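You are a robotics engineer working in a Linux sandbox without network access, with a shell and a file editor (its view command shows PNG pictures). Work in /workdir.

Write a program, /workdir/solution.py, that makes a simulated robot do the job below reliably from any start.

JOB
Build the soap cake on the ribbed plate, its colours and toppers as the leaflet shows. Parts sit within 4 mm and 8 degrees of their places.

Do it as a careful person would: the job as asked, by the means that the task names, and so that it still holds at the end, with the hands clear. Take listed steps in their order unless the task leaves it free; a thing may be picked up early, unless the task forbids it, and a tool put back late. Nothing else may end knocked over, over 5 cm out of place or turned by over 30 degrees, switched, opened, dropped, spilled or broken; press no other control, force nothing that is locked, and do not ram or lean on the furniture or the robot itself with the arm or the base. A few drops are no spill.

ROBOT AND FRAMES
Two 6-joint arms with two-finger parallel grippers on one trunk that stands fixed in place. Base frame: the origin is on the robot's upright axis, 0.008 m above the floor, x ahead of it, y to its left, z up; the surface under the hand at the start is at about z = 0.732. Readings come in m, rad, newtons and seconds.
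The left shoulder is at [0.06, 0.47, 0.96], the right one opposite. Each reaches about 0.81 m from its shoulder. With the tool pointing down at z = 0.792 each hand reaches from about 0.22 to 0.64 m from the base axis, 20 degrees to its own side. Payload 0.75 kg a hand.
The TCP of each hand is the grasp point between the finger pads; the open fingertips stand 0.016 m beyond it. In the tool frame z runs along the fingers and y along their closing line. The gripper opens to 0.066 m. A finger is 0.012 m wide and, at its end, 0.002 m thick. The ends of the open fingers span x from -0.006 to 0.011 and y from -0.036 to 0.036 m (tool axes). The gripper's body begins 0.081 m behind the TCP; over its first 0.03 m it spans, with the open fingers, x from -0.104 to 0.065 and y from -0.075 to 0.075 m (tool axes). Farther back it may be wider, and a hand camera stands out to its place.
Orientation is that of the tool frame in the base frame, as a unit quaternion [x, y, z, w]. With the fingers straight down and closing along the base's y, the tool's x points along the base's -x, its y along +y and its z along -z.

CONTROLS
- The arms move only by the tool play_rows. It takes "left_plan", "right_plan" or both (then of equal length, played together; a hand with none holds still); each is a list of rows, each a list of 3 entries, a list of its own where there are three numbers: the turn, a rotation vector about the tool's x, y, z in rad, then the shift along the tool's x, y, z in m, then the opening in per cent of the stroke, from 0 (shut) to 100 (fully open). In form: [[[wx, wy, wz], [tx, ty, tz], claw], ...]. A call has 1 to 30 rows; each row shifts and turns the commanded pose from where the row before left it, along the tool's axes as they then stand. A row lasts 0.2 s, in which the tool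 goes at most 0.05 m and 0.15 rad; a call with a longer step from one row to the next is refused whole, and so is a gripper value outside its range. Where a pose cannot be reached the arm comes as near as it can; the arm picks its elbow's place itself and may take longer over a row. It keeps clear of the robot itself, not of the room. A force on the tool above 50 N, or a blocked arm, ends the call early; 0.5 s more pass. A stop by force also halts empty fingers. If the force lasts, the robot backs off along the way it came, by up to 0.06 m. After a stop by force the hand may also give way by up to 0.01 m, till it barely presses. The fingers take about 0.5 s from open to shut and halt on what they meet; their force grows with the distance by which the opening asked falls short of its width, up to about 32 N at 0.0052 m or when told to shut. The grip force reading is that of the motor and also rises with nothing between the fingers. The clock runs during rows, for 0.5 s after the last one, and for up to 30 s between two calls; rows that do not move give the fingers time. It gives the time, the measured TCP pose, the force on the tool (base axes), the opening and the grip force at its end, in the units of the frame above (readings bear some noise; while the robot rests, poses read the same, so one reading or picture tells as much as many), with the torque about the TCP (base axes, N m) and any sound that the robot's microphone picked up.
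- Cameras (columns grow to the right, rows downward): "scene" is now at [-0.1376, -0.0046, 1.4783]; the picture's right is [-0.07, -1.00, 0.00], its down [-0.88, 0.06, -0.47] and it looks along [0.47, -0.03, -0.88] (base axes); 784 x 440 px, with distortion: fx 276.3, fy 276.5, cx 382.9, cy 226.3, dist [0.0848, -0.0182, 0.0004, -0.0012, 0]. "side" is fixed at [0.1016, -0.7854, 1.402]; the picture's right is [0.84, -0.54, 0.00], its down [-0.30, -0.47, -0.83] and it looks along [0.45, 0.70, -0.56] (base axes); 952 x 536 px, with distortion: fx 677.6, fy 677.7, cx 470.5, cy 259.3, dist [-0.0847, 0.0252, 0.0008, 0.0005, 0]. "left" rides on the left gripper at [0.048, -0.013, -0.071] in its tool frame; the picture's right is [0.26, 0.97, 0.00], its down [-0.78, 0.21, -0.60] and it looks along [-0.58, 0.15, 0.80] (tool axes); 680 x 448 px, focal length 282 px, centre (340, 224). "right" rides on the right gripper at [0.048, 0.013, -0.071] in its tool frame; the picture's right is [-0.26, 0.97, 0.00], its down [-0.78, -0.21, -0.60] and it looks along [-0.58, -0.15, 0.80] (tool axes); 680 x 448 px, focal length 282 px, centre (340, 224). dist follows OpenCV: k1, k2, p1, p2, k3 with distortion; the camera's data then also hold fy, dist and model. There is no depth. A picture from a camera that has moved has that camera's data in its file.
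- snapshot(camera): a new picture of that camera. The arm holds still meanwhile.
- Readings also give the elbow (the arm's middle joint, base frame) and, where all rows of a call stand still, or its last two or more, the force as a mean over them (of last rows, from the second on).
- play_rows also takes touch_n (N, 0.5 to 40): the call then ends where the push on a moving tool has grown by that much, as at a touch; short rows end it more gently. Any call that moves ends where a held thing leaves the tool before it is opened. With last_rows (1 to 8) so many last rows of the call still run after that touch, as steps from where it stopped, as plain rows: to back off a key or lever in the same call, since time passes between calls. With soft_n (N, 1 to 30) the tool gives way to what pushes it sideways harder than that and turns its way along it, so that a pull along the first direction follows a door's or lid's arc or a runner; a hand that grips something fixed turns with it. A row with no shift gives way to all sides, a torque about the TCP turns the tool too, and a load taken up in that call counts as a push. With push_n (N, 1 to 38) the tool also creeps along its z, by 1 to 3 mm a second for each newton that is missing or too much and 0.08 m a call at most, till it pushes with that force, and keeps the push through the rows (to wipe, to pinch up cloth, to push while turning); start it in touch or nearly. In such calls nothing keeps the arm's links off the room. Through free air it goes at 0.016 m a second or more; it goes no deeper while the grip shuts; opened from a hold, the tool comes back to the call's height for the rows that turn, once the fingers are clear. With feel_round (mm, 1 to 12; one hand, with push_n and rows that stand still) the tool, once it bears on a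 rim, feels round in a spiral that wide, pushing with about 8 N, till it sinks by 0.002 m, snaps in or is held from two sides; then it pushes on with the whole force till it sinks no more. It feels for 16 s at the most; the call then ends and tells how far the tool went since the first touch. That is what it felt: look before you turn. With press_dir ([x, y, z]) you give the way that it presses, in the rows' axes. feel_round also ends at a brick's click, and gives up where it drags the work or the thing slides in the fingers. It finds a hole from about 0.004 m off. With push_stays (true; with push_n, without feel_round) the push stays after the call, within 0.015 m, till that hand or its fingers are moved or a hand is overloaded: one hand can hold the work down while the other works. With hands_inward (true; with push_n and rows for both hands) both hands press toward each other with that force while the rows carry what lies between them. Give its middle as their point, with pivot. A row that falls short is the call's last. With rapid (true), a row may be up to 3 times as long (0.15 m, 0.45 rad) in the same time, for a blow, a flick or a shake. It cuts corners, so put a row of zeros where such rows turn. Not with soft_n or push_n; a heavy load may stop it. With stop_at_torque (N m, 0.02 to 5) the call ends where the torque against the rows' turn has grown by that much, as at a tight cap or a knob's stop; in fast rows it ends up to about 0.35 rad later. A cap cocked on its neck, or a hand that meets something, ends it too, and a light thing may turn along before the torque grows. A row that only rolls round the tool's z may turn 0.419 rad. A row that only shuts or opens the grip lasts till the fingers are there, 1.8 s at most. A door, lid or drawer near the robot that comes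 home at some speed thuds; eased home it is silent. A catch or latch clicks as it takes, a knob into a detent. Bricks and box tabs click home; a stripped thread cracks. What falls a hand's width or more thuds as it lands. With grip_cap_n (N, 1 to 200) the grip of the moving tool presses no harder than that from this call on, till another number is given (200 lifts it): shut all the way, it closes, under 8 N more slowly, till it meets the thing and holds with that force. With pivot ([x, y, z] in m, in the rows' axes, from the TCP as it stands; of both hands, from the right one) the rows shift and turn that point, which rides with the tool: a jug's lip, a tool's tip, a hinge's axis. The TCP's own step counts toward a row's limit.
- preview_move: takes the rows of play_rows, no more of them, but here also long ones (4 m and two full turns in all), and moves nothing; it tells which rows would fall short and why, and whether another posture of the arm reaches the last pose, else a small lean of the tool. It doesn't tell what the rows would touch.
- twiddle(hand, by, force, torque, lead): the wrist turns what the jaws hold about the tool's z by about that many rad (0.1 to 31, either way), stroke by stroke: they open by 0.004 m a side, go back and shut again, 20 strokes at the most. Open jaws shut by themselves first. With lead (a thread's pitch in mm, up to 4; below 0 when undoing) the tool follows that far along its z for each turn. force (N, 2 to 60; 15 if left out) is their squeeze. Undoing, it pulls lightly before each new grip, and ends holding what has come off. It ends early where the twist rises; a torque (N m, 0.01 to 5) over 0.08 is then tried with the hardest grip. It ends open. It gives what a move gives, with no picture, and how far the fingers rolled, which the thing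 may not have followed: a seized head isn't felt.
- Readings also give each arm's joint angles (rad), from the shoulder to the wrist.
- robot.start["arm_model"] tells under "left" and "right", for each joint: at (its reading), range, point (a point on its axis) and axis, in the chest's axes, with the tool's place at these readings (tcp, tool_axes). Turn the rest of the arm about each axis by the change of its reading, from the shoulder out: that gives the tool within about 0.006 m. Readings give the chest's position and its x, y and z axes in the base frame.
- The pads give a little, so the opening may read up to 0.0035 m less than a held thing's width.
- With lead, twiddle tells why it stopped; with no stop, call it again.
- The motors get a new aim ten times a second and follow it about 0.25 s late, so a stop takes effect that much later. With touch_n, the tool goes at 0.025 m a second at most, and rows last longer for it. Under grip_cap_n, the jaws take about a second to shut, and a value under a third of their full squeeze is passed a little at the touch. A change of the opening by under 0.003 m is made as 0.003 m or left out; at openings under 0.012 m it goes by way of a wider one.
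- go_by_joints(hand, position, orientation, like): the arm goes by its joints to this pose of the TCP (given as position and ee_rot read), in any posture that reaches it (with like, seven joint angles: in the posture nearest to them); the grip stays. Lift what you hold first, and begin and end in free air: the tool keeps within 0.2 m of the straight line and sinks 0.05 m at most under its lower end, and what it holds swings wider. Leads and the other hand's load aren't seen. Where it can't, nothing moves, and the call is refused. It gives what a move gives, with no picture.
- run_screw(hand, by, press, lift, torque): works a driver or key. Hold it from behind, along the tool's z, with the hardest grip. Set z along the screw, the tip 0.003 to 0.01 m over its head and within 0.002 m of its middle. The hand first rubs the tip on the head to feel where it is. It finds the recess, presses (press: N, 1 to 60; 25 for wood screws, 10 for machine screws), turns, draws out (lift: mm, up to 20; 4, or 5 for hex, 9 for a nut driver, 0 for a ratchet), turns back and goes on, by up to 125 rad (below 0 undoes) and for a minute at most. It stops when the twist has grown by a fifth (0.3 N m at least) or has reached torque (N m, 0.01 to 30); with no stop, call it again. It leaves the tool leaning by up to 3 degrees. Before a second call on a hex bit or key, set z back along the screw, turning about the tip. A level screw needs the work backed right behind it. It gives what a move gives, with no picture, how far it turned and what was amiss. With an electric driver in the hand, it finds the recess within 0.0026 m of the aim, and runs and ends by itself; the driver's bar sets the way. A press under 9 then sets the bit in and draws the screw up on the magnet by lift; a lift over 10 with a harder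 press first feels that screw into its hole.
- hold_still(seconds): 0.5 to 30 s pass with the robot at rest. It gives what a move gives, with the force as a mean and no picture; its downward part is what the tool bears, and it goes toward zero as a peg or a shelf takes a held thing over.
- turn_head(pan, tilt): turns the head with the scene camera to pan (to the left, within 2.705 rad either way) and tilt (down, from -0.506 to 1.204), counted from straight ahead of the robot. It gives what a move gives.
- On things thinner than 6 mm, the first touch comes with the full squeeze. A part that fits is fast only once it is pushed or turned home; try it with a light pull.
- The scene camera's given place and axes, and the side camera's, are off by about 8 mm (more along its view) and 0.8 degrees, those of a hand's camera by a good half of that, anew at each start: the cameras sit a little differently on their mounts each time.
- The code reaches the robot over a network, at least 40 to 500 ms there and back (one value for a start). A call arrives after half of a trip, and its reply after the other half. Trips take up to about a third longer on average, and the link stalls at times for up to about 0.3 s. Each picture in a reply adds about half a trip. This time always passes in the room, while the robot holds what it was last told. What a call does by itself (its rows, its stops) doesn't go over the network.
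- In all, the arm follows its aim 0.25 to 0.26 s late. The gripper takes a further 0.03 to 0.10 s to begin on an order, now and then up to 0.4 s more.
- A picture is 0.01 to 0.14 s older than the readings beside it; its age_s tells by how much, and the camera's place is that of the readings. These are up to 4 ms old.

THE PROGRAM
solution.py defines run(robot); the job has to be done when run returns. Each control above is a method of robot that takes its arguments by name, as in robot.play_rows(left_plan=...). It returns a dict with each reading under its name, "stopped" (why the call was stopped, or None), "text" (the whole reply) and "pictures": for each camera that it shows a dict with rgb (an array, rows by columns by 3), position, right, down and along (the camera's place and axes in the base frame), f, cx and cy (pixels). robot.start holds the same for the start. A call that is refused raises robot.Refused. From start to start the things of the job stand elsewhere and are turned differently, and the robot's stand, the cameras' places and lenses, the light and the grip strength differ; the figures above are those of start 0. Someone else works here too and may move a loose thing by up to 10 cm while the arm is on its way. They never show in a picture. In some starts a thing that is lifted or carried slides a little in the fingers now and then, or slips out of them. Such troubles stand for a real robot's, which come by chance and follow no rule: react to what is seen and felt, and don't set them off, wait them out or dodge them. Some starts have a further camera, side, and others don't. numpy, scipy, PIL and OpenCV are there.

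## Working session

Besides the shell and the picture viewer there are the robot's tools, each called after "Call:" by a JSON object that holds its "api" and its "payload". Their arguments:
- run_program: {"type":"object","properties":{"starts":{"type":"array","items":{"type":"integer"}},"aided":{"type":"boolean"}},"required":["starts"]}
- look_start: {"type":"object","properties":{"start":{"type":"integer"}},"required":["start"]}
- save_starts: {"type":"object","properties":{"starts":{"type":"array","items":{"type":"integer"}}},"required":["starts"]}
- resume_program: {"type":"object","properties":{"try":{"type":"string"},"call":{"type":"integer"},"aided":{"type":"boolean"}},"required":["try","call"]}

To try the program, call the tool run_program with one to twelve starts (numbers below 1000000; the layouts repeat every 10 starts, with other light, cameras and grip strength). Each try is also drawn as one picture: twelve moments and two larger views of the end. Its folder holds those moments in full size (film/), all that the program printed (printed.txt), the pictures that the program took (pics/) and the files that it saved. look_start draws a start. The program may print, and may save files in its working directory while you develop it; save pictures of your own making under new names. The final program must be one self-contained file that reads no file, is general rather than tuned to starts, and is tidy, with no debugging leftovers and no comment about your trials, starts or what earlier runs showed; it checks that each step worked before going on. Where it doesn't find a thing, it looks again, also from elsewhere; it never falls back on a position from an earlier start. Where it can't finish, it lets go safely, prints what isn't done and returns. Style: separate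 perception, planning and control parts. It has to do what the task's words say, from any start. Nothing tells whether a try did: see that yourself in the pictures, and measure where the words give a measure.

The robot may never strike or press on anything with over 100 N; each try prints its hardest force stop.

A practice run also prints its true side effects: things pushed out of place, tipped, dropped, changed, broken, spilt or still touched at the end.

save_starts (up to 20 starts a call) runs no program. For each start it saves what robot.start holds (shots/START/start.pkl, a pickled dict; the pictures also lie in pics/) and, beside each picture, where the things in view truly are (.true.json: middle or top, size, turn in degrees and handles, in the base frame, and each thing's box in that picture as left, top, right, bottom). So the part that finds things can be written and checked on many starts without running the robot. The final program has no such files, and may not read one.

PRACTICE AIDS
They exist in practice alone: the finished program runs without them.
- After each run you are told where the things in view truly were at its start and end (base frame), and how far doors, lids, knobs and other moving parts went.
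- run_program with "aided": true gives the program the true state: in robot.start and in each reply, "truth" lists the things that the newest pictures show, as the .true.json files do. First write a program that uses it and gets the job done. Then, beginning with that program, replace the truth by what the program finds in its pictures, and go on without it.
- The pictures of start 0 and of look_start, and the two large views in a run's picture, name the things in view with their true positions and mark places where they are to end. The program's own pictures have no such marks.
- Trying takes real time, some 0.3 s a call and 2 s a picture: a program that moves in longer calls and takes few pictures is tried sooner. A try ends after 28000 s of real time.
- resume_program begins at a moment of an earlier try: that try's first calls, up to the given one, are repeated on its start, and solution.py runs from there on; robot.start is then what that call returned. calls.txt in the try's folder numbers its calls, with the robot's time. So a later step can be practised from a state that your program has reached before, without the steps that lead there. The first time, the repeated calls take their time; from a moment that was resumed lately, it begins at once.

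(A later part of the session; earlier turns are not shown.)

```bash
cd /workdir && cat src/20_shapes.py src/30_fitting.py
```

```text
# =============================================================================
# Models: the things on the table
# =============================================================================

# Proportions of the kit; its size is measured anew at each run.
PLATE = dict(radius=98, brim=8, floor=8.9, rim_in=81.9, rim_out=86.3, rim=15,
             rib_from=32.3, rib_width=2.65, rib=14.45)
WEDGE = dict(inner=28.15, hole_at=56.3, outer=80.5, gap=2.28, height=44.7, hole=4.47,
             band_low=16.5, band_high=22.7)
CORE = dict(radius=26.5, height=61.2, hole=4.4)
PEG = dict(radius=3.5, height=11)
HEADS = {  # mean outline above the peg, as radius and height
    "swirl": [(10.3, 11), (12.1, 15), (10.9, 22), (7, 29), (0.4, 36.5)],
    "rose": [(15.8, 11), (18.4, 17), (16.3, 27.5), (10.4, 38), (0.4, 49.3)],
    "berry": [(7.7, 11), (11.2, 13), (11.9, 16.5), (11.8, 20), (11.2, 24), (9.1, 28), (5.7, 31),
              (2.5, 32.6)],
}
LYING = {"swirl": (60, 112), "rose": (46, 112), "berry": (64,)}   # degrees from upright
RACK = dict(pitch=50, width=44, height=19)

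# The leaflet's layout, in widths of the sheet from the middle of its lower edge.
SHEET_HEIGHT = 0.707
SHEET_LEAN = 28.5 * DEG
PANEL_COLUMNS = np.linspace(-0.476, 0.476, 5)
PANEL_ROWS = np.linspace(0.635, 0.024, 4)
ICON_INSET = np.array([0.026, 0.022])
TOP_VIEW, TOP_VIEW_RADIUS = np.array([0.297, 0.111]), 0.068

# What tells an edge in a picture: the thing's colour ends, it gets darker, or any change.
PAINT, SHADE, CREASE = range(3)
EDGE = np.dtype([(name, float, 3) for name in ("point", "along", "outward", "front", "back")]
                + [("sign", int), ("rough", float)])


def marks(points, along, outward, front, back=None, sign=PAINT, rough=0.0):
    """Points of an edge, which shows where the face `front` is seen and `back` is not."""
    edge = np.zeros(len(points), EDGE)
    values = points, along, outward, front, -front if back is None else back, sign, rough
    for name, value in zip(EDGE.names, values):
        edge[name] = value
    return edge


def corner(points, one, other, inward=False):
    """The edge between two faces, as an outline from either side."""
    outward = (one + other) * (-1 if inward else 1)
    return [marks(points, np.cross(one, other), outward, *faces)
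            for faces in ((one, other), (other, one))]


def crease(points, one, other):
    return marks(points, np.cross(one, other), one - other, one, -other, CREASE)


def hole_edge(radius, height):
    spokes = ring(16)
    return marks(spokes * radius + height * Z, np.cross(Z, spokes), -spokes, Z, sign=SHADE)


def between(start, end, count):
    return start + np.outer((np.arange(count) + 0.7) / (count + 0.4), end - start)


def lathe(profile, sides=24):
    return Solid(np.vstack([ring(sides) * radius + height * Z for radius, height in profile]))


@dataclass(eq=False)
class Shape:
    """A kind of thing. Its frame has z up and the origin in its underside."""
    name: str
    solids: list
    edges: list
    roughness: tuple = ()           # of each solid's outline, where the solids are round
    undersides: tuple = (-Z,)       # directions that can point down at rest
    period: float = 2 * np.pi       # of its symmetry about z; 0 if it is round

    def __post_init__(self):
        self.corners = np.vstack([solid.corners for solid in self.solids])
        self.height = self.corners[:, 2].max()
        self.centre = self.height / 2 * Z
        self.radius = length(self.corners - self.centre).max()

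    def scaled(self, factor):
        edges = [edge.copy() for edge in self.edges]
        for edge in edges:
            edge["point"] *= factor
        return replace(self, edges=edges,
                       solids=[Solid(solid.corners * factor) for solid in self.solids])

    def rests(self, turns):
        """For each underside, the poses in which it lies on it with its centre over the origin."""
        poses = []
        for down in self.undersides:
            lying = turn(1, np.arccos(-down[2])) @ turn(2, -heading(down))
            lying[:3, 3] = -np.r_[carry(lying, self.centre)[:2], min(self.corners @ lying[2, :3])]
            period = self.period if abs(down[2]) == 1 else 2 * np.pi
            poses.append(turn(2, np.arange(turns if period else 1) * period / turns) @ lying)
        return poses

    def edges_from(self, eye):
        """Its edges that face an eye, given in the shape's own frame."""
        outlines = [marks(*solid.outline(eye), unit(eye - solid.centre), rough=rough)
                    for solid, rough in zip(self.solids, self.roughness)]
        edges = np.concatenate(self.edges + outlines)
        sight = unit(eye - edges["point"])
        front, back = ((edges[face] * sight).sum(1) for face in ("front", "back"))
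        edges = edges[(front > 0.1) & (back < -0.1 * (edges["sign"] == CREASE))]
        for solid in self.solids[:-1]:
            edges = edges[~solid.hides(eye, edges["point"], -0.2 * MM)]
        return edges


def plate_shape(radius, brim, floor, rim_in, rim_out, rim, rib_from, rib_width, rib):
    spokes = ring(96, 0.5)
    edges = corner(spokes * radius + brim * Z, spokes, Z) + corner(spokes * radius, spokes, -Z)
    walls = [(spokes * rim_out, spokes, rim), (spokes * rim_in, -spokes, rim)]
    for along, side in product(ring(8, 0.5), (1, -1)):
        face = side * np.cross(Z, along)
        walls.append((between(along * rib_from, along * rim_in * 0.94, 10) + face * rib_width / 2,
                      face, rib))
    for foot, face, height in walls:
        edges += corner(foot + height * Z, face, Z, inward=True)
        edges += corner(foot + floor * Z, face, -Z, inward=True)
    body = lathe([(radius, 0), (radius, brim), (rim_out, floor)], 32)
    return Shape("plate", [body], edges, period=np.pi / 4)


def wedge_shape(inner, hole_at, outer, gap, height, hole, band_low, band_high):
    half = np.pi / 8
    narrow = inner * np.tan(half) - gap / np.cos(half)
    arc = np.linspace(-1, 1, 7) * (half - np.arcsin(gap / outer))
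    plan = np.array([[inner, narrow, 0], [inner, -narrow, 0]]
                    + [[outer * np.cos(a), outer * np.sin(a), 0] for a in arc]) - hole_at * X
    ends = np.roll(plan, -1, 0)
    faces = unit(np.cross(ends - plan, Z))
    edges = [hole_edge(hole, height)]
    for start, end, face, before in zip(plan, ends, faces, np.roll(faces, 1, 0)):
        line = between(start, end, round(length(end - start) / outer * 20))
        for level, band, cap in ((height, band_high, Z), (0, band_low, -Z)):
            edges += corner(line + level * Z, face, cap) + [crease(line + level * Z, face, cap)]
            edges.append(marks(line[::2] + band * Z, end - start, -cap, face))
        edges += corner(between(start, start + height * Z, 10), face, before)
    return Shape("wedge", [Solid(np.vstack([plan, plan + height * Z]))], edges,
                 undersides=(-Z, Z, faces[1], faces[-1], X, -X))


def core_shape(radius, height, hole):
    body = lathe([(radius, 0), (radius, height)], 48)
    spokes = ring(32)
    edges = [hole_edge(hole, height), crease(spokes * radius + height * Z, spokes, Z),
             crease(spokes * radius, spokes, -Z)]
    return Shape("core", [body], edges, (0,), (-Z, Z, X), period=0)


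def topper_shape(name, radius, height):
    profile = np.array(HEADS[name]) * MM
    solids = [lathe(profile), lathe([(radius, 0), (radius, height * 1.3)])]
    rough = profile[:, 0].max() * (0.015 if name == "berry" else 0.05)
    undersides = (-Z, *(np.sin(a * DEG) * X - np.cos(a * DEG) * Z for a in LYING[name]))
    return Shape(name, solids, [], (rough, 0), undersides, period=0)


def rack_shape(holes, pitch, width, height):
    plan = ring(4, 0.5) * [holes * pitch, width, 0] / np.sqrt(2)
    edges = []
    for start, end in zip(plan, np.roll(plan, -1, 0)):
        line, face = between(start, end, 10), unit(np.cross(end - start, Z))
        edges += corner(line, face, -Z) + corner(line + height * Z, face, Z)
    return Shape(f"rack of {holes}", [Solid(np.vstack([plan, plan + height * Z]))], edges,
                 period=np.pi)


def fingers_shape(width):
    """The fingers as their own hand's camera sees them, in the tool frame."""
    lines = [((-1.5, 0, 15.5), (-16, 4.1, -24.5), X), ((-1.5, 0, 15.5), (8.5, 0, 15.5), -Z),
             ((8.5, 1.7, 15.5), (14.5, 14.8, -14.5), -Y)]
    edges = []
    for side, (start, end, darker) in product((1, -1), lines):
        start, end = (np.array([start, end]) * MM + width / 2 * Y) * [1, side, 1]
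        edges.append(marks(between(start, end, 14), end - start, darker * [1, side, 1], -Z,
                           sign=SHADE))
    return Shape("fingers", finger_solids(width), edges)


OPEN_FINGERS = fingers_shape(STROKE)


def on_sheet(spots, width):
    """Places on the leaflet's print, in the leaflet's frame, whose x points behind it."""
    return np.asarray(spots) * width @ [-Y, np.sin(SHEET_LEAN) * X + np.cos(SHEET_LEAN) * Z]


def leaflet_shape(width):
    right, up = on_sheet(np.eye(2), 1)
    edges = []

    def line(start, end, outward, **look):
        start, end = on_sheet([start, end], width)
        edges.append(marks(between(start, end, 20), end - start, outward, np.cross(right, up),
                           **look))

    line((-0.5, 0), (0.5, 0), -up)
    for side in (1, -1):
        line((side / 2, 0), (side / 2, SHEET_HEIGHT / 4), side * right)
        for x in PANEL_COLUMNS:
            line((x, PANEL_ROWS[0]), (x, PANEL_ROWS[2]), side * right, sign=SHADE, rough=0.7 * MM)
        for y in PANEL_ROWS:
            line((PANEL_COLUMNS[0], y), (PANEL_COLUMNS[-1], y), side * up, sign=SHADE,
                 rough=0.7 * MM)
    sheet = on_sheet(list(product((-0.5, 0.5), (0, SHEET_HEIGHT))), width)
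    return Shape("leaflet", [Solid(np.vstack([sheet, sheet * [1.2, 1, 0]]))], edges)


def kit_shapes(scale):
    def metres(proportions):
        return {name: value * MM for name, value in proportions.items()}

    shapes = [plate_shape(**metres(PLATE)), wedge_shape(**metres(WEDGE)),
              core_shape(**metres(CORE)), *(topper_shape(name, **metres(PEG)) for name in HEADS),
              *(rack_shape(holes, **metres(RACK)) for holes in (4, 5))]
    return {shape.name: shape.scaled(scale) for shape in shapes}


def least_move(shape, start, end):
    """The move that takes a shape from one pose to another, with no needless spin if it is round."""
    if shape.period:
        return end @ inv(start)
    return shift(end[:3, 3]) @ swing(start[:3, 2], end[:3, 2]) @ shift(-start[:3, 3])


def at_rest(shape, pose, level):
    """The pose into which a shape settles on a level surface."""
    down = min((pose[:3, :3] @ side for side in shape.undersides), key=lambda side: side[2])
    if shape.period or pose[2, 2] > 0.9:
        pose = about(carry(pose, shape.centre), swing(down, -Z)) @ pose
    return shift((level - carry(pose, shape.corners)[:, 2].min()) * Z) @ pose


def centred(shape, in_hand):
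    """The pose in the tool frame into which closing fingers push a shape."""
    across = carry(in_hand, shape.corners)[:, 1]
    return shift(-(across.min() + across.max()) / 2 * Y) @ in_hand


@dataclass(eq=False)
class Thing:
    shape: Shape
    colour: str
    pose: np.ndarray
    seen_from: float = np.inf       # distance of the nearest look at it so far

    @property
    def centre(self):
        return carry(self.pose, self.shape.centre)

    @property
    def corners(self):
        return carry(self.pose, self.shape.corners)

    @property
    def kind(self):
        return self.colour, self.shape.name

    def distance(self, points):
        local = carry(inv(self.pose), points)
        return np.min([solid.distance(local) for solid in self.shape.solids], axis=0)

    def hides(self, eye, points, margin):
        hidden = np.zeros(len(points), bool)
        aside = length(np.cross(unit(points - eye), self.centre - eye))
        near = aside < self.shape.radius + margin
        if near.any():
            back = inv(self.pose)
            for solid in self.shape.solids:
                hidden[near] |= solid.hides(carry(back, eye), carry(back, points[near]), margin)
        return hidden


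# =============================================================================
# Perception: pictures, and laying shapes on them
# =============================================================================

COLOURS = {  # hue in degrees, and the range of saturation, under white light
    "white": (40, 0, 0.03), "pink": (338, 0.2, 0.33), "red": (350, 0.5, 0.75),
    "purple": (258, 0.22, 0.42), "yellow": (50, 0.4, 0.65), "green": (90, 0.23, 0.42),
    "brown": (18, 0.24, 0.42), "wood": (34, 0.32, 0.45),
}


def tint_of(rgb):
    """Hue and saturation as one complex number."""
    return (rgb @ np.exp(2j * np.pi / 3 * np.arange(3)).astype(np.complex64)) / (rgb.max(-1) + 6)


def unlikeness(tint, hue, least, most):
    aligned = tint * np.complex64(np.exp(-1j * hue * DEG))
    return np.abs(aligned - aligned.real.clip(least, most))


def camera_pose(picture):
    pose = shift(picture["position"])
    axes = np.column_stack([picture["right"], picture["down"], picture["along"]])
    pose[:3, :3] = Rotation.from_matrix(axes).as_matrix()
    return pose


class Camera:
    """A camera without distortion in a known pose; a hand's camera unless told otherwise."""

    def __init__(self, pose, f=282, centre=(340, 224), size=(680, 448), fingers=None):
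        self.pose, self.f, self.centre, self.size = pose, f, np.subtract(centre, 0.5), np.array(size)
        self.fingers = [fingers] if fingers else []

    @property
    def eye(self):
        return self.pose[:3, 3]

    def project(self, points):
        local = (points - self.eye) @ self.pose[:3, :3]
        return local[..., :2] / np.maximum(local[..., 2:], 2 * MM) * self.f + self.centre

    def rays(self, pixels):
        flat = (np.asarray(pixels, float) - self.centre) / self.f
        return flat @ self.pose[:3, :2].T + self.pose[:3, 2]

    def on_level(self, pixels, height):
        rays = self.rays(pixels)
        return self.eye + rays * (height - self.eye[2]) / np.minimum(rays[..., 2:], -1e-3)

    def frames(self, pixels, border=3):
        return ((pixels > border) & (pixels < self.size - 1 - border)).all(-1)

    def shows(self, points, others=(), margin=2 * MM):
        shown = self.frames(self.project(points))
        for other in [*self.fingers, *others]:
            shown[shown] = ~other.hides(self.eye, points[shown], margin)
        return shown


class View(Camera):
    """A picture, freed of distortion and colour cast."""

    def __init__(self, picture, pose, light=None, fingers=None):
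        self.raw = np.asarray(picture["rgb"])
        super().__init__(pose, picture["f"], (picture["cx"], picture["cy"]), self.raw.shape[1::-1],
                         fingers)
        if "dist" in picture:
            lens, plain = (np.array([[self.f, 0, self.centre[0]], [0, fy, self.centre[1]],
                                     [0, 0, 1]]) for fy in (picture["fy"], self.f))
            self.raw = cv2.undistort(self.raw, lens, np.array(picture["dist"]), None, plain)
        if light is not None:
            self.balance(light)

    def balance(self, light):
        """Light is how white things and the table look to this camera."""
        self.light = white, table = np.array(light, np.float32)
        gains = white.max() / white
        self.rgb = cv2.GaussianBlur(np.minimum(self.raw * gains, 255), (0, 0), 0.7)
        tint = tint_of(table * gains)
        self.colours = {**COLOURS, "table": (np.angle(tint) / DEG, abs(tint), 2 * abs(tint))}

    def measure_light(self, middle, radius):
        """Balance the colours on a stretch of table that has the white plate in it."""
        spots = np.random.default_rng(0).uniform(-radius, radius, (6000, 3)) * [1, 1, 0] + middle
        column, row = self.project(spots[self.shows(spots, margin=6 * MM)]).round().astype(int).T
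        seen = cv2.blur(self.raw, (3, 3))[row, column].astype(float)
        if len(seen) < 300:
            raise Trouble("the table is out of view")
        level, blue = seen.min(1), seen[:, 2] - seen[:, 0]
        table = np.median(seen[blue >= np.percentile(blue, 40)], axis=0)
        white = seen[level >= (table.min() + 2 * np.percentile(level, 99)) / 3]
        unclipped = white[white.max(1) <= max(240, np.percentile(white.max(1), 40))]
        self.balance([np.median(unclipped / unclipped.mean(1)[:, None], 0) * white.mean(), table])

    @cached_property
    def labels(self):
        """Where each colour shows; a pixel between two colours counts for both."""
        tint = tint_of(self.rgb)
        unlike = np.array([unlikeness(tint, *look) for look in self.colours.values()])
        likely = unlike <= unlike.min(0) + 0.04 * (abs(tint) > 0.22)
        level = self.rgb.max(2)
        table = np.median(np.r_[level[likely[-1]], 150])
        clear = (level * (1 + 2 * abs(tint)) > 0.5 * table) & ~self.mask(self.fingers)
        return dict(zip(self.colours, likely & clear))

    def sample(self, pixels):
        pixels = pixels.astype(np.float32).reshape(len(pixels), -1, 2)
        return cv2.remap(self.rgb, pixels, None, cv2.INTER_CUBIC, borderMode=cv2.BORDER_REPLICATE)

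    def outlines(self, thing):
        return [cv2.convexHull(self.project(carry(thing.pose, solid.corners)).astype(np.float32))
                for solid in thing.shape.solids]

    def mask(self, things, grow=0):
        mask = np.zeros(self.size[::-1], np.uint8)
        for thing in things:
            if ((thing.corners - self.eye) @ self.pose[:3, 2]).max() > 10 * MM:
                for outline in self.outlines(thing):
                    cv2.fillConvexPoly(mask, outline.round().astype(np.int32), 1)
        return cv2.dilate(mask, None, iterations=grow) > 0


def doubt(tilt, yaw, across, up):
    """Covariance of a pose, from degrees and millimetres."""
    return np.diag(np.r_[np.array([tilt, tilt, yaw]) * DEG, np.array([across, across, up]) * MM]) ** 2


def find_edges(view, pixels, normals, signs, colour, reach):
    """How far along each normal the wanted edge lies, in pixels; NaN where there is none."""
    steps = np.arange(-np.ceil(reach.max()) - 2, np.ceil(reach.max()) + 2.1, 0.5)
    line = view.sample(pixels[:, None] + normals[:, None] * steps[:, None]).clip(0)
    change = line[:, 2:] - line[:, :-2]
    slope = length(change - 0.6 * change.mean(2, keepdims=True))
    before, peak, after = slope[:, 2:-4], slope[:, 3:-3], slope[:, 4:-2]
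    look = view.colours[colour]
    like = (1 - unlikeness(tint_of(line), *look) / (0.25 + 0.5 * look[1])).clip(0)
    inner, outer, light = like[:, :-8], like[:, 8:], np.log(line.max(2) + 10)
    contrast = np.choose(signs[:, None], [(inner - outer - 0.15) * inner,
                                          light[:, :-8] - light[:, 8:] - 0.08,
                                          (inner + outer > 1.5) * (peak - 2.0)])
    steps = steps[4:-4]
    score = np.sqrt(contrast.clip(0) * peak) * (peak >= before) * (peak > after)
    score *= (1.5 - (steps / reach[:, None]) ** 2) * (np.abs(steps) <= reach[:, None])
    best = np.arange(len(pixels)), score.argmax(1)
    bend = np.minimum(before[best] - 2 * peak[best] + after[best], -1e-6)
    offset = steps[best[1]] + 0.25 * (before[best] - after[best]) / bend
    return np.where(score[best] > 0, offset, np.nan)


def match_edges(view, thing, others, reach):
    """Points on a thing's edges, with their pull on it, their miss and its usual size."""
    edges = thing.shape.edges_from(carry(inv(thing.pose), view.eye))
    points = carry(thing.pose, edges["point"])
    nearer = points + 3 * MM * unit(view.eye - points)
    shown = view.shows(nearer, [other for other in others if other is not thing], 1.0 * MM)
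    edges, points = edges[shown], points[shown]
    if not shown.any():
        return points, points, np.zeros(0), np.zeros(0), np.zeros(0)
    pixels = view.project(points)
    along, outward = (view.project(carry(thing.pose, edges["point"] + 1e-4 * unit(edges[way])))
                      - pixels for way in ("along", "outward"))
    normals = unit(along[:, ::-1] * [1, -1])
    normals *= np.where((normals * outward).sum(1, keepdims=True) < 0, -1, 1)
    zoom = view.f / ((points - view.eye) @ view.pose[:3, 2])
    noise = np.hypot(0.35, edges["rough"] * zoom)
    miss = find_edges(view, pixels, normals, edges["sign"], thing.colour, reach + 2 * noise)
    recede = -(normals * (pixels - view.centre)).sum(1) / view.f
    pull = np.column_stack([normals, recede]) @ view.pose[:3, :3].T * zoom[:, None]
    return points, pull, miss, noise, edges["sign"]


@dataclass
class Fit:
    support: float          # share of the edge points in view that lie on an edge
    count: int              # how many those are
    closeness: float        # a finer measure of the same, to choose between like poses
    hole: float             # the same share for the hole's rim alone; 1 if it is out of view
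    doubt: np.ndarray

    @property
    def good(self):
        return self.support > 0.55 and self.count >= 12


def fit(views, things, others, prior, reach=6):
    """Move things, as one body, till their edges lie on those of the pictures."""
    pivot, poses = things[0].centre, [thing.pose for thing in things]
    stiffness, moved = inv(prior), np.zeros(6)
    for reach in np.r_[np.geomspace(reach, 1.5, 3 + int(reach) // 3), 1.5]:
        matches = [match_edges(view, thing, others, reach) for view in views for thing in things]
        points, pull, miss, noise, signs = (np.concatenate(part) for part in zip(*matches))
        rates = np.hstack([np.cross(points - pivot - moved[3:], pull), pull])
        found, miss, step = np.isfinite(miss), np.nan_to_num(miss), np.zeros(6)
        for _ in range(4):
            rest = (miss - rates @ step) / (0.4 * reach + 2 * noise)
            weighted = rates.T * found / (2 * noise * (1 + rest ** 2)) ** 2
            sureness = weighted @ rates + stiffness
            step = np.linalg.solve(sureness, weighted @ miss - stiffness @ moved)
        moved += step
        for thing, pose in zip(things, poses):
            thing.pose = about(pivot, twist(moved)) @ pose
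    close = found * (1 - ((miss - rates @ step) / (0.5 + 2 * noise)) ** 2).clip(0)
    close, rim = close[signs != CREASE], close[signs == SHADE] > 0
    count, shown = np.count_nonzero(close), max(len(close), 1)
    return Fit(count / shown, count, close.sum() / shown, rim.mean() if len(rim) > 5 else 1.0,
               inv(sureness))


def slide(view, thing, evidence, reach):
    """Where near its place in the picture a thing's silhouette covers the evidence best.

    Evidence is 1 for the thing's colour, -1 for the table and 0 for what tells nothing.
    Gives the pixel of the thing's centre, and a score of at most 1.
    """
    outlines = view.outlines(thing)
    low, high = np.vstack(outlines).min((0, 1)), np.vstack(outlines).max((0, 1))
    zoom = 32 / np.sqrt(np.prod(high - low))
    inside = np.zeros(np.ceil((high - low) * zoom + 12).astype(int)[::-1], np.float32)
    for outline in outlines:
        cv2.fillConvexPoly(inside, (((outline - low) * zoom + 6) * 16).astype(np.int32), 1, shift=4)
    around = cv2.dilate(inside, None, iterations=5) - cv2.dilate(inside, None)
    room = int(reach * zoom) + 1
    crop = np.column_stack([np.eye(2) * zoom, 6 + room - low * zoom])
    patch = cv2.warpAffine(evidence, crop, [n + 2 * room for n in inside.shape[::-1]])
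    scores = (cv2.matchTemplate(patch, inside, cv2.TM_CCORR)
              - cv2.matchTemplate(patch.clip(0), around, cv2.TM_CCORR))
    _, score, _, best = cv2.minMaxLoc(scores)
    return view.project(thing.centre) + (np.array(best) - room) / zoom, score / inside.sum()
```

```bash
cd /workdir && cat src/35_calibration.py src/40_survey.py src/45_leaflet.py
```

```text
# =============================================================================
# Perception: where the hands truly are
# =============================================================================

@dataclass
class Sighting:
    """The plate, or the hand's own fingers, as a hand camera saw it in one posture."""
    model: ArmModel
    q: np.ndarray
    view: View
    thing: Thing
    doubt: np.ndarray

    def __post_init__(self):
        self.in_camera = inv(self.view.pose) @ self.thing.pose
        self.weight = np.linalg.cholesky(inv(self.doubt)).T
        self.torque = self.model.gravity(self.q)


def plate_evidence(view, plate):
    rib = int(6 * MM * view.f / length(plate.centre - view.eye)) + 1
    white = cv2.morphologyEx(view.labels["white"].astype(np.float32), cv2.MORPH_CLOSE, None,
                             iterations=rib)
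    return white - (1 - white) * view.labels["table"]


def sight_plate(model, q, view, plate):
    """Find the plate in a picture whose camera may be turned by some degrees."""
    evidence, tries = plate_evidence(view, plate), []
    for farther in (0, -0.07, 0.07):
        thing = Thing(plate.shape, "white", shift((plate.centre - view.eye) * farther) @ plate.pose)
        for reach in (55, 15):
            ray = view.rays(slide(view, thing, evidence, reach)[0])
            thing.pose = about(view.eye, swing(thing.centre - view.eye, ray)) @ thing.pose
        fit([view], [thing], [], doubt(3, 8, 10, 10), 12)
        tries.append((fit([view], [thing], [], doubt(8, 8, 30, 30), 5), thing))
    result, thing = max(tries, key=lambda pair: pair[0].count)
    if result.support > 0.6 and result.count > 150:
        return Sighting(model, q, view, thing, result.doubt + doubt(0.1, 0.1, 0.4, 0.4))
    return None


def sight_fingers(model, q, view):
    shape = view.fingers.pop().shape
    view.pose = model.camera(q)
    thing = Thing(shape, "white", model.tool(q))
    result = fit([view], [thing], [], doubt(0.4, 0.8, 2, 2), 10)
    if result.good:
        return Sighting(model, q, view, thing, result.doubt + doubt(0.2, 0.2, 0.15, 0.3))
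    return None


def calibrate(models, sightings, plate_pose):
    """Set the arms' errors; give the plate's pose, the kit's scale and each sighting's misfit."""
    first_guess = np.r_[plate_pose[:3, 3], heading(plate_pose[:, 0]), 1]

    def unpack(x):
        *place, yaw, scale = first_guess + x[:5] * [0.05, 0.05, 0.03, 0.3, 0.08]
        errors = dict(zip(models, x[5:].reshape(len(models), -1) * ERROR_SPREAD))
        return shift(place) @ turn(2, yaw), scale, errors

    def misfits(x):
        plate, scale, errors = unpack(x)
        seen, wanted = [], []
        for sighting in sightings:
            model, relative = sighting.model, sighting.in_camera.copy()
            if sighting.thing.shape.name == "plate":
                relative[:3, 3] *= scale
                seen.append(model.camera(sighting.q, errors[model], sighting.torque) @ relative)
                wanted.append(plate)
            else:
                seen.append(sighting.thing.pose @ model.camera_in_tool(errors[model]) @ relative)
                wanted.append(sighting.thing.pose)
        seen, wanted = np.array(seen), np.array(wanted)
        turns = Rotation.from_matrix((seen @ inv(wanted))[:, :3, :3]).as_rotvec()
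        misses = np.hstack([turns, (seen - wanted)[:, :3, 3]])
        return np.array([sighting.weight @ miss for sighting, miss in zip(sightings, misses)])

    x, trust = np.zeros(5 + len(models) * len(ERROR_SPREAD)), 1
    for _ in range(3):
        x = least_squares(lambda x: np.r_[(misfits(x) * trust).ravel(), x], x, method="lm",
                          ftol=1e-3).x
        trust = 1 / np.hypot(1, length(misfits(x))[:, None] / 5)
    plate, scale, errors = unpack(x)
    for model in models:
        model.errors = errors[model]
    return plate, scale, length(misfits(x))


def aim_error(view, seen, true, factor):
    """Correction of a camera's pose, from a point that truly lies `factor` times as far as seen."""
    seen, true = carry(inv(view.pose), np.array([seen, true]))
    return shift(true) @ swing(seen, true) @ shift(-seen * factor)


# =============================================================================
# Perception: what lies where
# =============================================================================

PARTS = {"pink": ["wedge", "rose"], "purple": ["wedge"], "yellow": ["wedge"], "green": ["wedge"],
         "brown": ["core"], "red": ["berry"], "white": ["swirl"]}
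RACKS = ["rack of 4", "rack of 5"]
KINDS = {"wood": RACKS, **PARTS}
WORK_AREA = np.array([[0.12, -0.9], [1.05, 0.9]])
WORK_MIDDLE = np.array([0.48, 0, 0.735])    # roughly; the true level is measured


def blobs(mask, least=6):
    """Patches of a mask, the largest first, each as its pixels."""
    count, index, stats, _ = cv2.connectedComponentsWithStats(mask.astype(np.uint8))
    for number in sorted(range(1, count), key=lambda n: -stats[n, 4]):
        left, top, width, height, area = stats[number]
        if area >= least:
            patch = index[top:top + height, left:left + width] == number
            yield np.argwhere(patch)[:, ::-1] + [left, top]


def table_outline(view):
    table = cv2.morphologyEx(view.labels["table"].astype(np.uint8), cv2.MORPH_OPEN, None)
    return cv2.convexHull(next(blobs(table), np.zeros((1, 2))).astype(np.int32))[:, 0]


def covered_table(view):
    """Where something stands before the table, within the table's outline."""
    within = cv2.fillConvexPoly(np.zeros(view.size[::-1], np.uint8), table_outline(view), 1)
    return cv2.erode(within, None, iterations=3) > view.labels["table"]


def move_to_pixel(thing, view, pixel):
    thing.pose = shift(view.on_level(pixel, thing.centre[2]) - thing.centre) @ thing.pose


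def stand_on(thing, eye, level):
    """Give a thing of unknown size the size at which it stands on the table; returns the factor."""
    factor = (eye[2] - level) / (eye[2] - thing.pose[2, 3])
    thing.shape = thing.shape.scaled(factor)
    thing.pose = shift((thing.pose[:3, 3] - eye) * (factor - 1)) @ thing.pose
    return factor


def find_leaflet(view, level):
    """The leaflet, from the largest notch in the table's outline."""
    white = cv2.morphologyEx(view.labels["white"].astype(np.uint8), cv2.MORPH_CLOSE, None)
    sheets = cv2.morphologyEx(white * covered_table(view), cv2.MORPH_OPEN, None)
    for pixels in islice(blobs(sheets, 300), 3):
        def border(axis, pick, keep):
            at = np.unique(pixels[:, axis])[keep]
            return siegelslopes([pick(pixels[pixels[:, axis] == a, 1 - axis]) for a in at], at)

        slope, start = border(0, max, slice(5, -5))
        sides = border(1, min, slice(1, -3)), border(1, max, slice(1, -3))
        ends = [np.linalg.solve([[-slope, 1], [1, -lean]], [start, at]) for lean, at in sides]
        left, right = view.on_level(np.add(ends, [[-0.5, 0.5], [0.5, 0.5]]), level)
        if 0.28 < length(left - right) < 0.65:
            pose = shift((left + right) / 2) @ turn(2, heading(left - right) - np.pi / 2)
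            leaflet = Thing(leaflet_shape(length(left - right)), "white", pose)
            if fit([view], [leaflet], [], doubt(2, 2, 5, 3), 5).support > 0.3:
                return leaflet
    return None


def rest_doubt(thing, level, height):
    """How far off the pose of a part at rest may be."""
    lying = thing.shape.name in HEADS and tilt_of(thing.pose) > 20 * DEG
    perched = thing.corners[:, 2].min() > level + 4 * MM
    return doubt(8 if perched else 4 if lying else 0.3, 12, 5, 4 if perched else height)


def find_in_hand(view, part, tool, others):
    """Fit a held part, which may have slid or swung between the fingers; tells if it is there."""
    axes = np.kron(np.eye(2), tool[:3, :3])
    prior = axes @ np.diag([1.5 * DEG, 3 * DEG, 2 * DEG, 1 * MM, 1 * MM, 1 * MM]) ** 2 @ axes.T
    expected, tries = part.pose, []
    for drop, angle in product((0, 5, 11), (0, -15, 15, -35, 35)):
        swung = tool @ about(PAD, turn(1, angle * DEG)) @ inv(tool)
        part.pose = swung @ shift(-drop * MM * Z) @ expected
        result = fit([view], [part], others, prior, 9)
        tries.append((result.closeness * result.good, part.pose))
        if result.support > 0.8 and len(tries) == 1:
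            break
    closeness, pose = max(tries, key=lambda pair: pair[0])
    part.pose = pose if closeness else expected
    return closeness > 0


def is_seated(view, part, seat, world):
    """Whether a picture shows a part in its seat, well within what the job allows."""
    part.pose = seat
    if not fit([view], [part], world.things, doubt(3, 3, 2, 2), 8).good:
        return False
    miss = untwist(inv(seat) @ least_move(part.shape, seat, part.pose) @ seat)
    return length(miss[3:]) < 3 * MM and length(miss[:3]) < (7 if part.shape.name in HEADS else 4) * DEG


class World:
    """All that is known of the table."""

    def __init__(self):
        self.scale, self.level = 1.0, WORK_MIDDLE[2]
        self.shapes = kit_shapes(self.scale)
        self.plate = Thing(self.shapes["plate"], "white", shift(WORK_MIDDLE))
        self.leaflet = None
        self.table = None       # corners of the part of the table top that the head sees
        self.loose = []         # parts that are not yet in their places, and the racks
        self.held = []          # the part in a hand, if there is one
        self.built = {}         # the part in each filled place

    def rescale(self, factor):
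        self.scale *= factor
        self.shapes = kit_shapes(self.scale)
        self.plate.shape = self.shapes["plate"]

    @property
    def cake(self):
        return [self.plate, *self.built.values()]

    @property
    def things(self):
        return [*self.cake, *self.loose, *self.held] + ([self.leaflet] if self.leaflet else [])

    def table_spots(self, spacing, inset=0.05):
        """A grid of points on the table top."""
        spots = np.array(list(product(*(np.arange(*span, spacing) for span in WORK_AREA.T),
                                      [self.level])))
        edges = ConvexHull(self.table[:, :2]).equations
        return spots[(spots[:, :2] @ edges[:, :2].T + edges[:, 2]).max(1) < -inset]

    def others(self, thing):
        return [other for other in self.things if other is not thing]

    def parts(self, kind):
        return [thing for thing in self.loose if thing.kind == kind]

    def forget(self, thing):
        self.loose = [other for other in self.loose if other is not thing]
        self.built = {place: part for place, part in self.built.items() if part is not thing}

    def move_cake(self, plate_pose):
        move = plate_pose @ inv(self.plate.pose)
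        for thing in self.cake:
            thing.pose = move @ thing.pose

    def level_cake(self):
        self.move_cake(at_rest(self.plate.shape, self.plate.pose, self.level))

    def follow_cake(self, view, prior, reach, enough=0.55):
        """Refine the cake's pose from a picture; keep the old one if they do not match."""
        before = self.plate.pose
        firm = [thing for thing in self.cake if thing.shape.name not in HEADS]
        result = fit([view], firm, self.things, prior, reach)
        if result.support < enough:
            self.move_cake(before)
        return result

    def find_cake(self, view, height_doubt=3):
        """Look for the plate, with what stands on it, anywhere in a picture."""
        before, tries = self.plate.pose, []
        evidence = plate_evidence(view, self.plate)
        for part in self.built.values():
            evidence[view.labels[part.colour]] = 1
        evidence[(evidence > 0) & ~covered_table(view) | view.mask([self.leaflet])] = 0
        whole = Shape("cake", [Solid(carry(inv(before), thing.corners)) for thing in self.cake], [])
        probe = Thing(whole, "white", before)
        for reach in (250, 20):
            move_to_pixel(probe, view, slide(view, probe, evidence, reach)[0])
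        for yaw in np.arange(0, 360 if self.built else 45, 11.25) * DEG:
            self.move_cake(probe.pose @ turn(2, yaw))
            result = self.follow_cake(view, doubt(0.5, 8, 15, height_doubt), 7, enough=0)
            tries.append((result.closeness * (result.support > 0.35), self.plate.pose))
        closeness, pose = max(tries, key=lambda pair: pair[0])
        if not self.built:
            pose = pose @ turn(2, wrap(heading(pose[:, 0]), np.pi / 4) - heading(pose[:, 0]))
        self.move_cake(pose if closeness else before)
        return closeness > 0

    def grounds(self, view, pixel, above):
        """Heights of the surfaces on which a thing seen at this pixel could stand."""
        spot = view.on_level(pixel, self.level + above)
        inside = (spot[:2] > WORK_AREA[0]).all() and (spot[:2] < WORK_AREA[1]).all()
        levels = [self.level] if inside and view.shows(spot[None], self.things, -MM)[0] else []
        for thing in self.things:
            if thing is not self.leaflet and thing.shape.name not in HEADS:
                top = thing.corners[:, 2].max()
                spot = view.on_level(pixel, top + above)
                if (thing.distance(spot - (above + 2 * MM) * Z) < 3 * MM
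                        and view.shows(spot[None], self.things, -MM)[0]
                        and all(abs(top - level) > 4 * MM for level in levels)):
                    levels.append(top)
        return levels

    def recognise(self, view, colour, pixels, evidence):
        """The thing that explains a patch of colour best, if any does."""
        middle, guesses = pixels.mean(0), []
        for name in KINDS[colour]:
            shape = self.shapes[name]
            for level in self.grounds(view, middle, shape.height * 0.45):
                spot = view.on_level(middle, level + shape.height * 0.45)
                zoom = view.f / ((spot - view.eye) @ view.pose[:3, 2])
                if not 0.4 < len(pixels) / (shape.radius * shape.height * zoom ** 2) < 15:
                    continue
                reach = np.ptp(pixels, axis=0).max() / 2 + 3
                for face, poses in enumerate(shape.rests(36 if name in RACKS else 18)):
                    things = [Thing(shape, colour, shift([*spot[:2], level]) @ pose) for pose in poses]
                    slid = [(*slide(view, thing, evidence, reach), face, thing) for thing in things]
                    guesses += sorted(slid, key=lambda guess: -guess[1])[:1 if face else 3]
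        enough = max([0.45] + [score - 0.2 for _, score, _, _ in guesses])
        best, best_worth = None, 0
        for pixel, score, face, thing in guesses:
            if score >= enough:
                move_to_pixel(thing, view, pixel)
                result = self.settle(view, thing, 5 * MM * view.f / length(thing.centre - view.eye))
                worth = result.closeness + score + 0.3 * result.hole + 0.5 * thing.seen_from * (face == 0)
                worth -= 0.1 * (thing.corners[:, 2].min() > self.level + 5 * MM)
                if result.good and worth > best_worth:
                    best, best_worth = thing, worth
        return best

    def settle(self, view, thing, reach):
        """Fit a thing that lies at rest, letting it tilt only where the picture asks for that."""
        if thing.shape.name in RACKS:
            result = fit([view], [thing], self.things, doubt(0.3, 5, 20, 20), reach + 4)
            stand_on(thing, view.eye, self.level)
        else:
            result = fit([view], [thing], self.things, rest_doubt(thing, self.level, 1.2), reach + 2)
        thing.seen_from = length(thing.centre - view.eye)
        return result

    def presence(self, view, thing):
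        """Share of a thing's place in the picture that has its colour; None if it is hidden."""
        corners = thing.shape.solids[0].corners
        mix = np.random.default_rng(0).dirichlet(np.full(len(corners), 2 / len(corners)), 60)
        points = carry(thing.pose, mix @ corners)
        points = points[view.shows(points, self.others(thing), 0)]
        column, row = view.project(points).round().astype(int).T
        counts = {colour: label[row, column].sum() for colour, label in view.labels.items()}
        return counts[thing.colour] / sum(counts.values()) if sum(counts.values()) > 40 else None

    def find_again(self, view, part):
        """A part as a close look shows it, judged afresh."""
        self.forget(part)
        self.review(view)
        found = [thing for thing in self.parts(part.kind) if length(thing.centre - part.centre) < 0.04]
        if not found:
            raise Trouble(f"the {part.shape.name} is not where it was seen")
        return min(found, key=lambda thing: length(thing.centre - part.centre))

    def review(self, view):
        """Check the known things against a picture, and add those that are new in it."""
        doubtful = []
        for thing in [*self.built.values(), *self.loose]:
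            presence, distance = self.presence(view, thing), length(thing.centre - view.eye)
            if presence is None or distance > (0.35 if view.fingers else 2):
                continue
            if presence < 0.25:
                self.forget(thing)
            elif thing in self.loose and (presence < 0.6 or distance < max(thing.seen_from, 0.22)):
                kept = replace(thing)
                result = self.settle(view, thing, 5 * MM * view.f / distance)
                if result.support < 0.75 or result.hole < 0.4 or kept.seen_from > 0.4 > distance:
                    self.forget(thing)
                    doubtful.append(thing if result.good else kept)
        self.discover(view)
        self.loose += [thing for thing in doubtful
                       if not any(other.colour == thing.colour and other.distance(thing.centre) < 0.01
                                  for other in self.loose)]

    def discover(self, view):
        explained = view.mask(self.things, grow=1) & view.labels["white"]
        for colour in KINDS:
            alike = [thing for thing in self.things if thing.colour == colour]
            explained |= view.mask(alike, grow=1) & view.labels[colour]
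        for colour in KINDS:
            fresh = view.labels[colour] & ~explained
            fresh = cv2.morphologyEx(fresh.astype(np.uint8), cv2.MORPH_OPEN, None)
            bridged = cv2.dilate(fresh * np.uint8(colour != "white"), None, iterations=6)
            for pixels in blobs(fresh | (bridged & view.labels["white"]), 9):
                for _ in range(3):
                    pixels = pixels[fresh[pixels[:, 1], pixels[:, 0]] > 0]
                    evidence = fresh.astype(np.float32) - view.labels["table"]
                    thing = len(pixels) >= 9 and self.recognise(view, colour, pixels, evidence)
                    if not thing:
                        break
                    explained |= view.mask([thing], grow=2) & view.labels[colour]
                    fresh[explained] = 0
                    self.add(thing, view)

    def add(self, thing, view):
        """Take in a newly seen thing, unless a closer look has shown another in its spot."""
        rivals = [other for other in self.things
                  if min(other.distance(thing.centre), thing.distance(other.centre)) < 3 * MM]
        too_far = bool(view.fingers) and thing.seen_from > 0.45
        if not too_far and all(other in self.loose and other.seen_from > 0.8 * thing.seen_from
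                               for other in rivals):
            self.loose = [other for other in self.loose if other not in rivals] + [thing]


# =============================================================================
# Perception: reading the leaflet
# =============================================================================

@dataclass(frozen=True)
class Place:
    """A place in the cake. Slots count leftward from the far one; None is the middle."""
    colour: str
    name: str
    slot: int | None

    @property
    def kind(self):
        return self.colour, self.name

    def __str__(self):
        where = "the middle" if self.slot is None else f"slot {self.slot}"
        return f"the {self.colour} {self.name} in {where}"


def likest_colour(tints, choices):
    return min(choices, key=lambda colour: np.percentile(unlikeness(tints, *COLOURS[colour]), 25))


def icon_tint(rgb):
    """The tint of a step's icon, from a patch of the sheet that has it somewhere."""
    tints = tint_of(rgb[rgb.max(-1) > 0.3 * np.median(rgb)])
    inked = tints[(abs(tints) > 0.17) & (unlikeness(tints, 205, 0, 1) > 0.1)]
    return np.median(inked.real) + 1j * np.median(inked.imag) if len(inked) > 25 else 0j


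def top_view_places(rgb, grid, shown):
    """The wedges and their toppers, from a patch that has the top view; None if it is covered."""
    tints, ink = tint_of(rgb), shown * (1 - rgb.min(-1) / np.percentile(rgb.min(-1), 90))
    disc = length(grid) < TOP_VIEW_RADIUS * 1.05
    cover = cv2.filter2D(ink, -1, disc / disc.sum(), borderType=cv2.BORDER_CONSTANT)
    right, up = np.moveaxis(grid - grid.reshape(-1, 2)[cover.argmax()], -1, 0) / TOP_VIEW_RADIUS
    soaps = [colour for colour, names in PARTS.items() if "wedge" in names]
    places = []
    for slot in range(8):
        spot = (up - 1j * right) * np.exp(-1j * slot * np.pi / 4)
        topper = abs(spot - 0.7) < 0.1
        wedge = (abs(np.angle(spot)) < 0.3) & (abs(abs(spot) - 0.7) < 0.27) & (abs(spot - 0.7) > 0.2)
        if cover.max() < 0.35 or (topper & shown).sum() < 25:
            return None
        body = likest_colour(tints[wedge & shown], soaps)
        redder = tints[topper].real.mean() > max(tints[wedge & shown].real.mean(), 0.15)
        top = "red" if redder else "white"
        places += [Place(body, "wedge", slot), Place(top, PARTS[top][0], slot)]
    return places


class LeafletReader:
    """Collects, from one picture or several, the steps' icons and the view from above."""

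    def __init__(self, leaflet):
        self.leaflet = leaflet
        panels = [np.array([x, y]) for y in PANEL_ROWS[:3] for x in PANEL_COLUMNS[1:]]
        self.unread = {step: (panel - ICON_INSET, 0.04) for step, panel in enumerate(panels[1:9])}
        self.unread["top view"] = TOP_VIEW, 0.12
        self.icons, self.places = {}, None

    def points(self, spots):
        return carry(self.leaflet.pose, on_sheet(spots, np.ptp(self.leaflet.shape.corners[:, 1])))

    def targets(self):
        """Points round all that is still to be read."""
        return self.points(np.vstack([middle + half * ring(6)[:, :2]
                                      for middle, half in self.unread.values()]))

    def read(self, view, others):
        before = self.leaflet.pose
        if fit([view], [self.leaflet], others, doubt(1, 1, 8, 2), 10).support < 0.45:
            self.leaflet.pose = before
        for item, (middle, half) in list(self.unread.items()):
            grid = np.stack(np.meshgrid(*[np.arange(-half, half, 0.002)] * 2), -1)
            points = self.points(middle + grid)
            shown, rgb = view.shows(points, others, 3 * MM), view.sample(view.project(points))
            if shown.mean() < (0.75 if item == "top view" else 0.9):
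                continue
            level = rgb[shown].sum(1)
            rgb = rgb * 200 / np.median(rgb[shown][level >= np.percentile(level, 60)], axis=0)
            if item == "top view":
                self.places = top_view_places(rgb, grid, shown)
            else:
                self.icons[item] = icon_tint(rgb[shown])
            if item in self.icons or self.places:
                del self.unread[item]

    def steps(self):
        """The places that each step fills; None unless icons and top view agree."""
        places = [*self.places, Place("brown", "core", None), Place("pink", "rose", None)]
        kinds = list(dict.fromkeys(place.kind for place in places))
        tints = np.array([self.icons[step] for step in sorted(self.icons)])
        unlike = np.transpose([unlikeness(tints, *COLOURS[colour]) for colour, _ in kinds])
        icons, matches = linear_sum_assignment(unlike ** 2)
        if len(kinds) != len(tints) or unlike[icons, matches].max() > 0.2:
            return None
        steps = []
        for match in matches:       # of two steps of one colour, the wedges come first
            kind = next(place.kind for place in places if place.colour == kinds[match][0])
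            steps.append([place for place in places if place.kind == kind])
            places = [place for place in places if place.kind != kind]
        return steps
```

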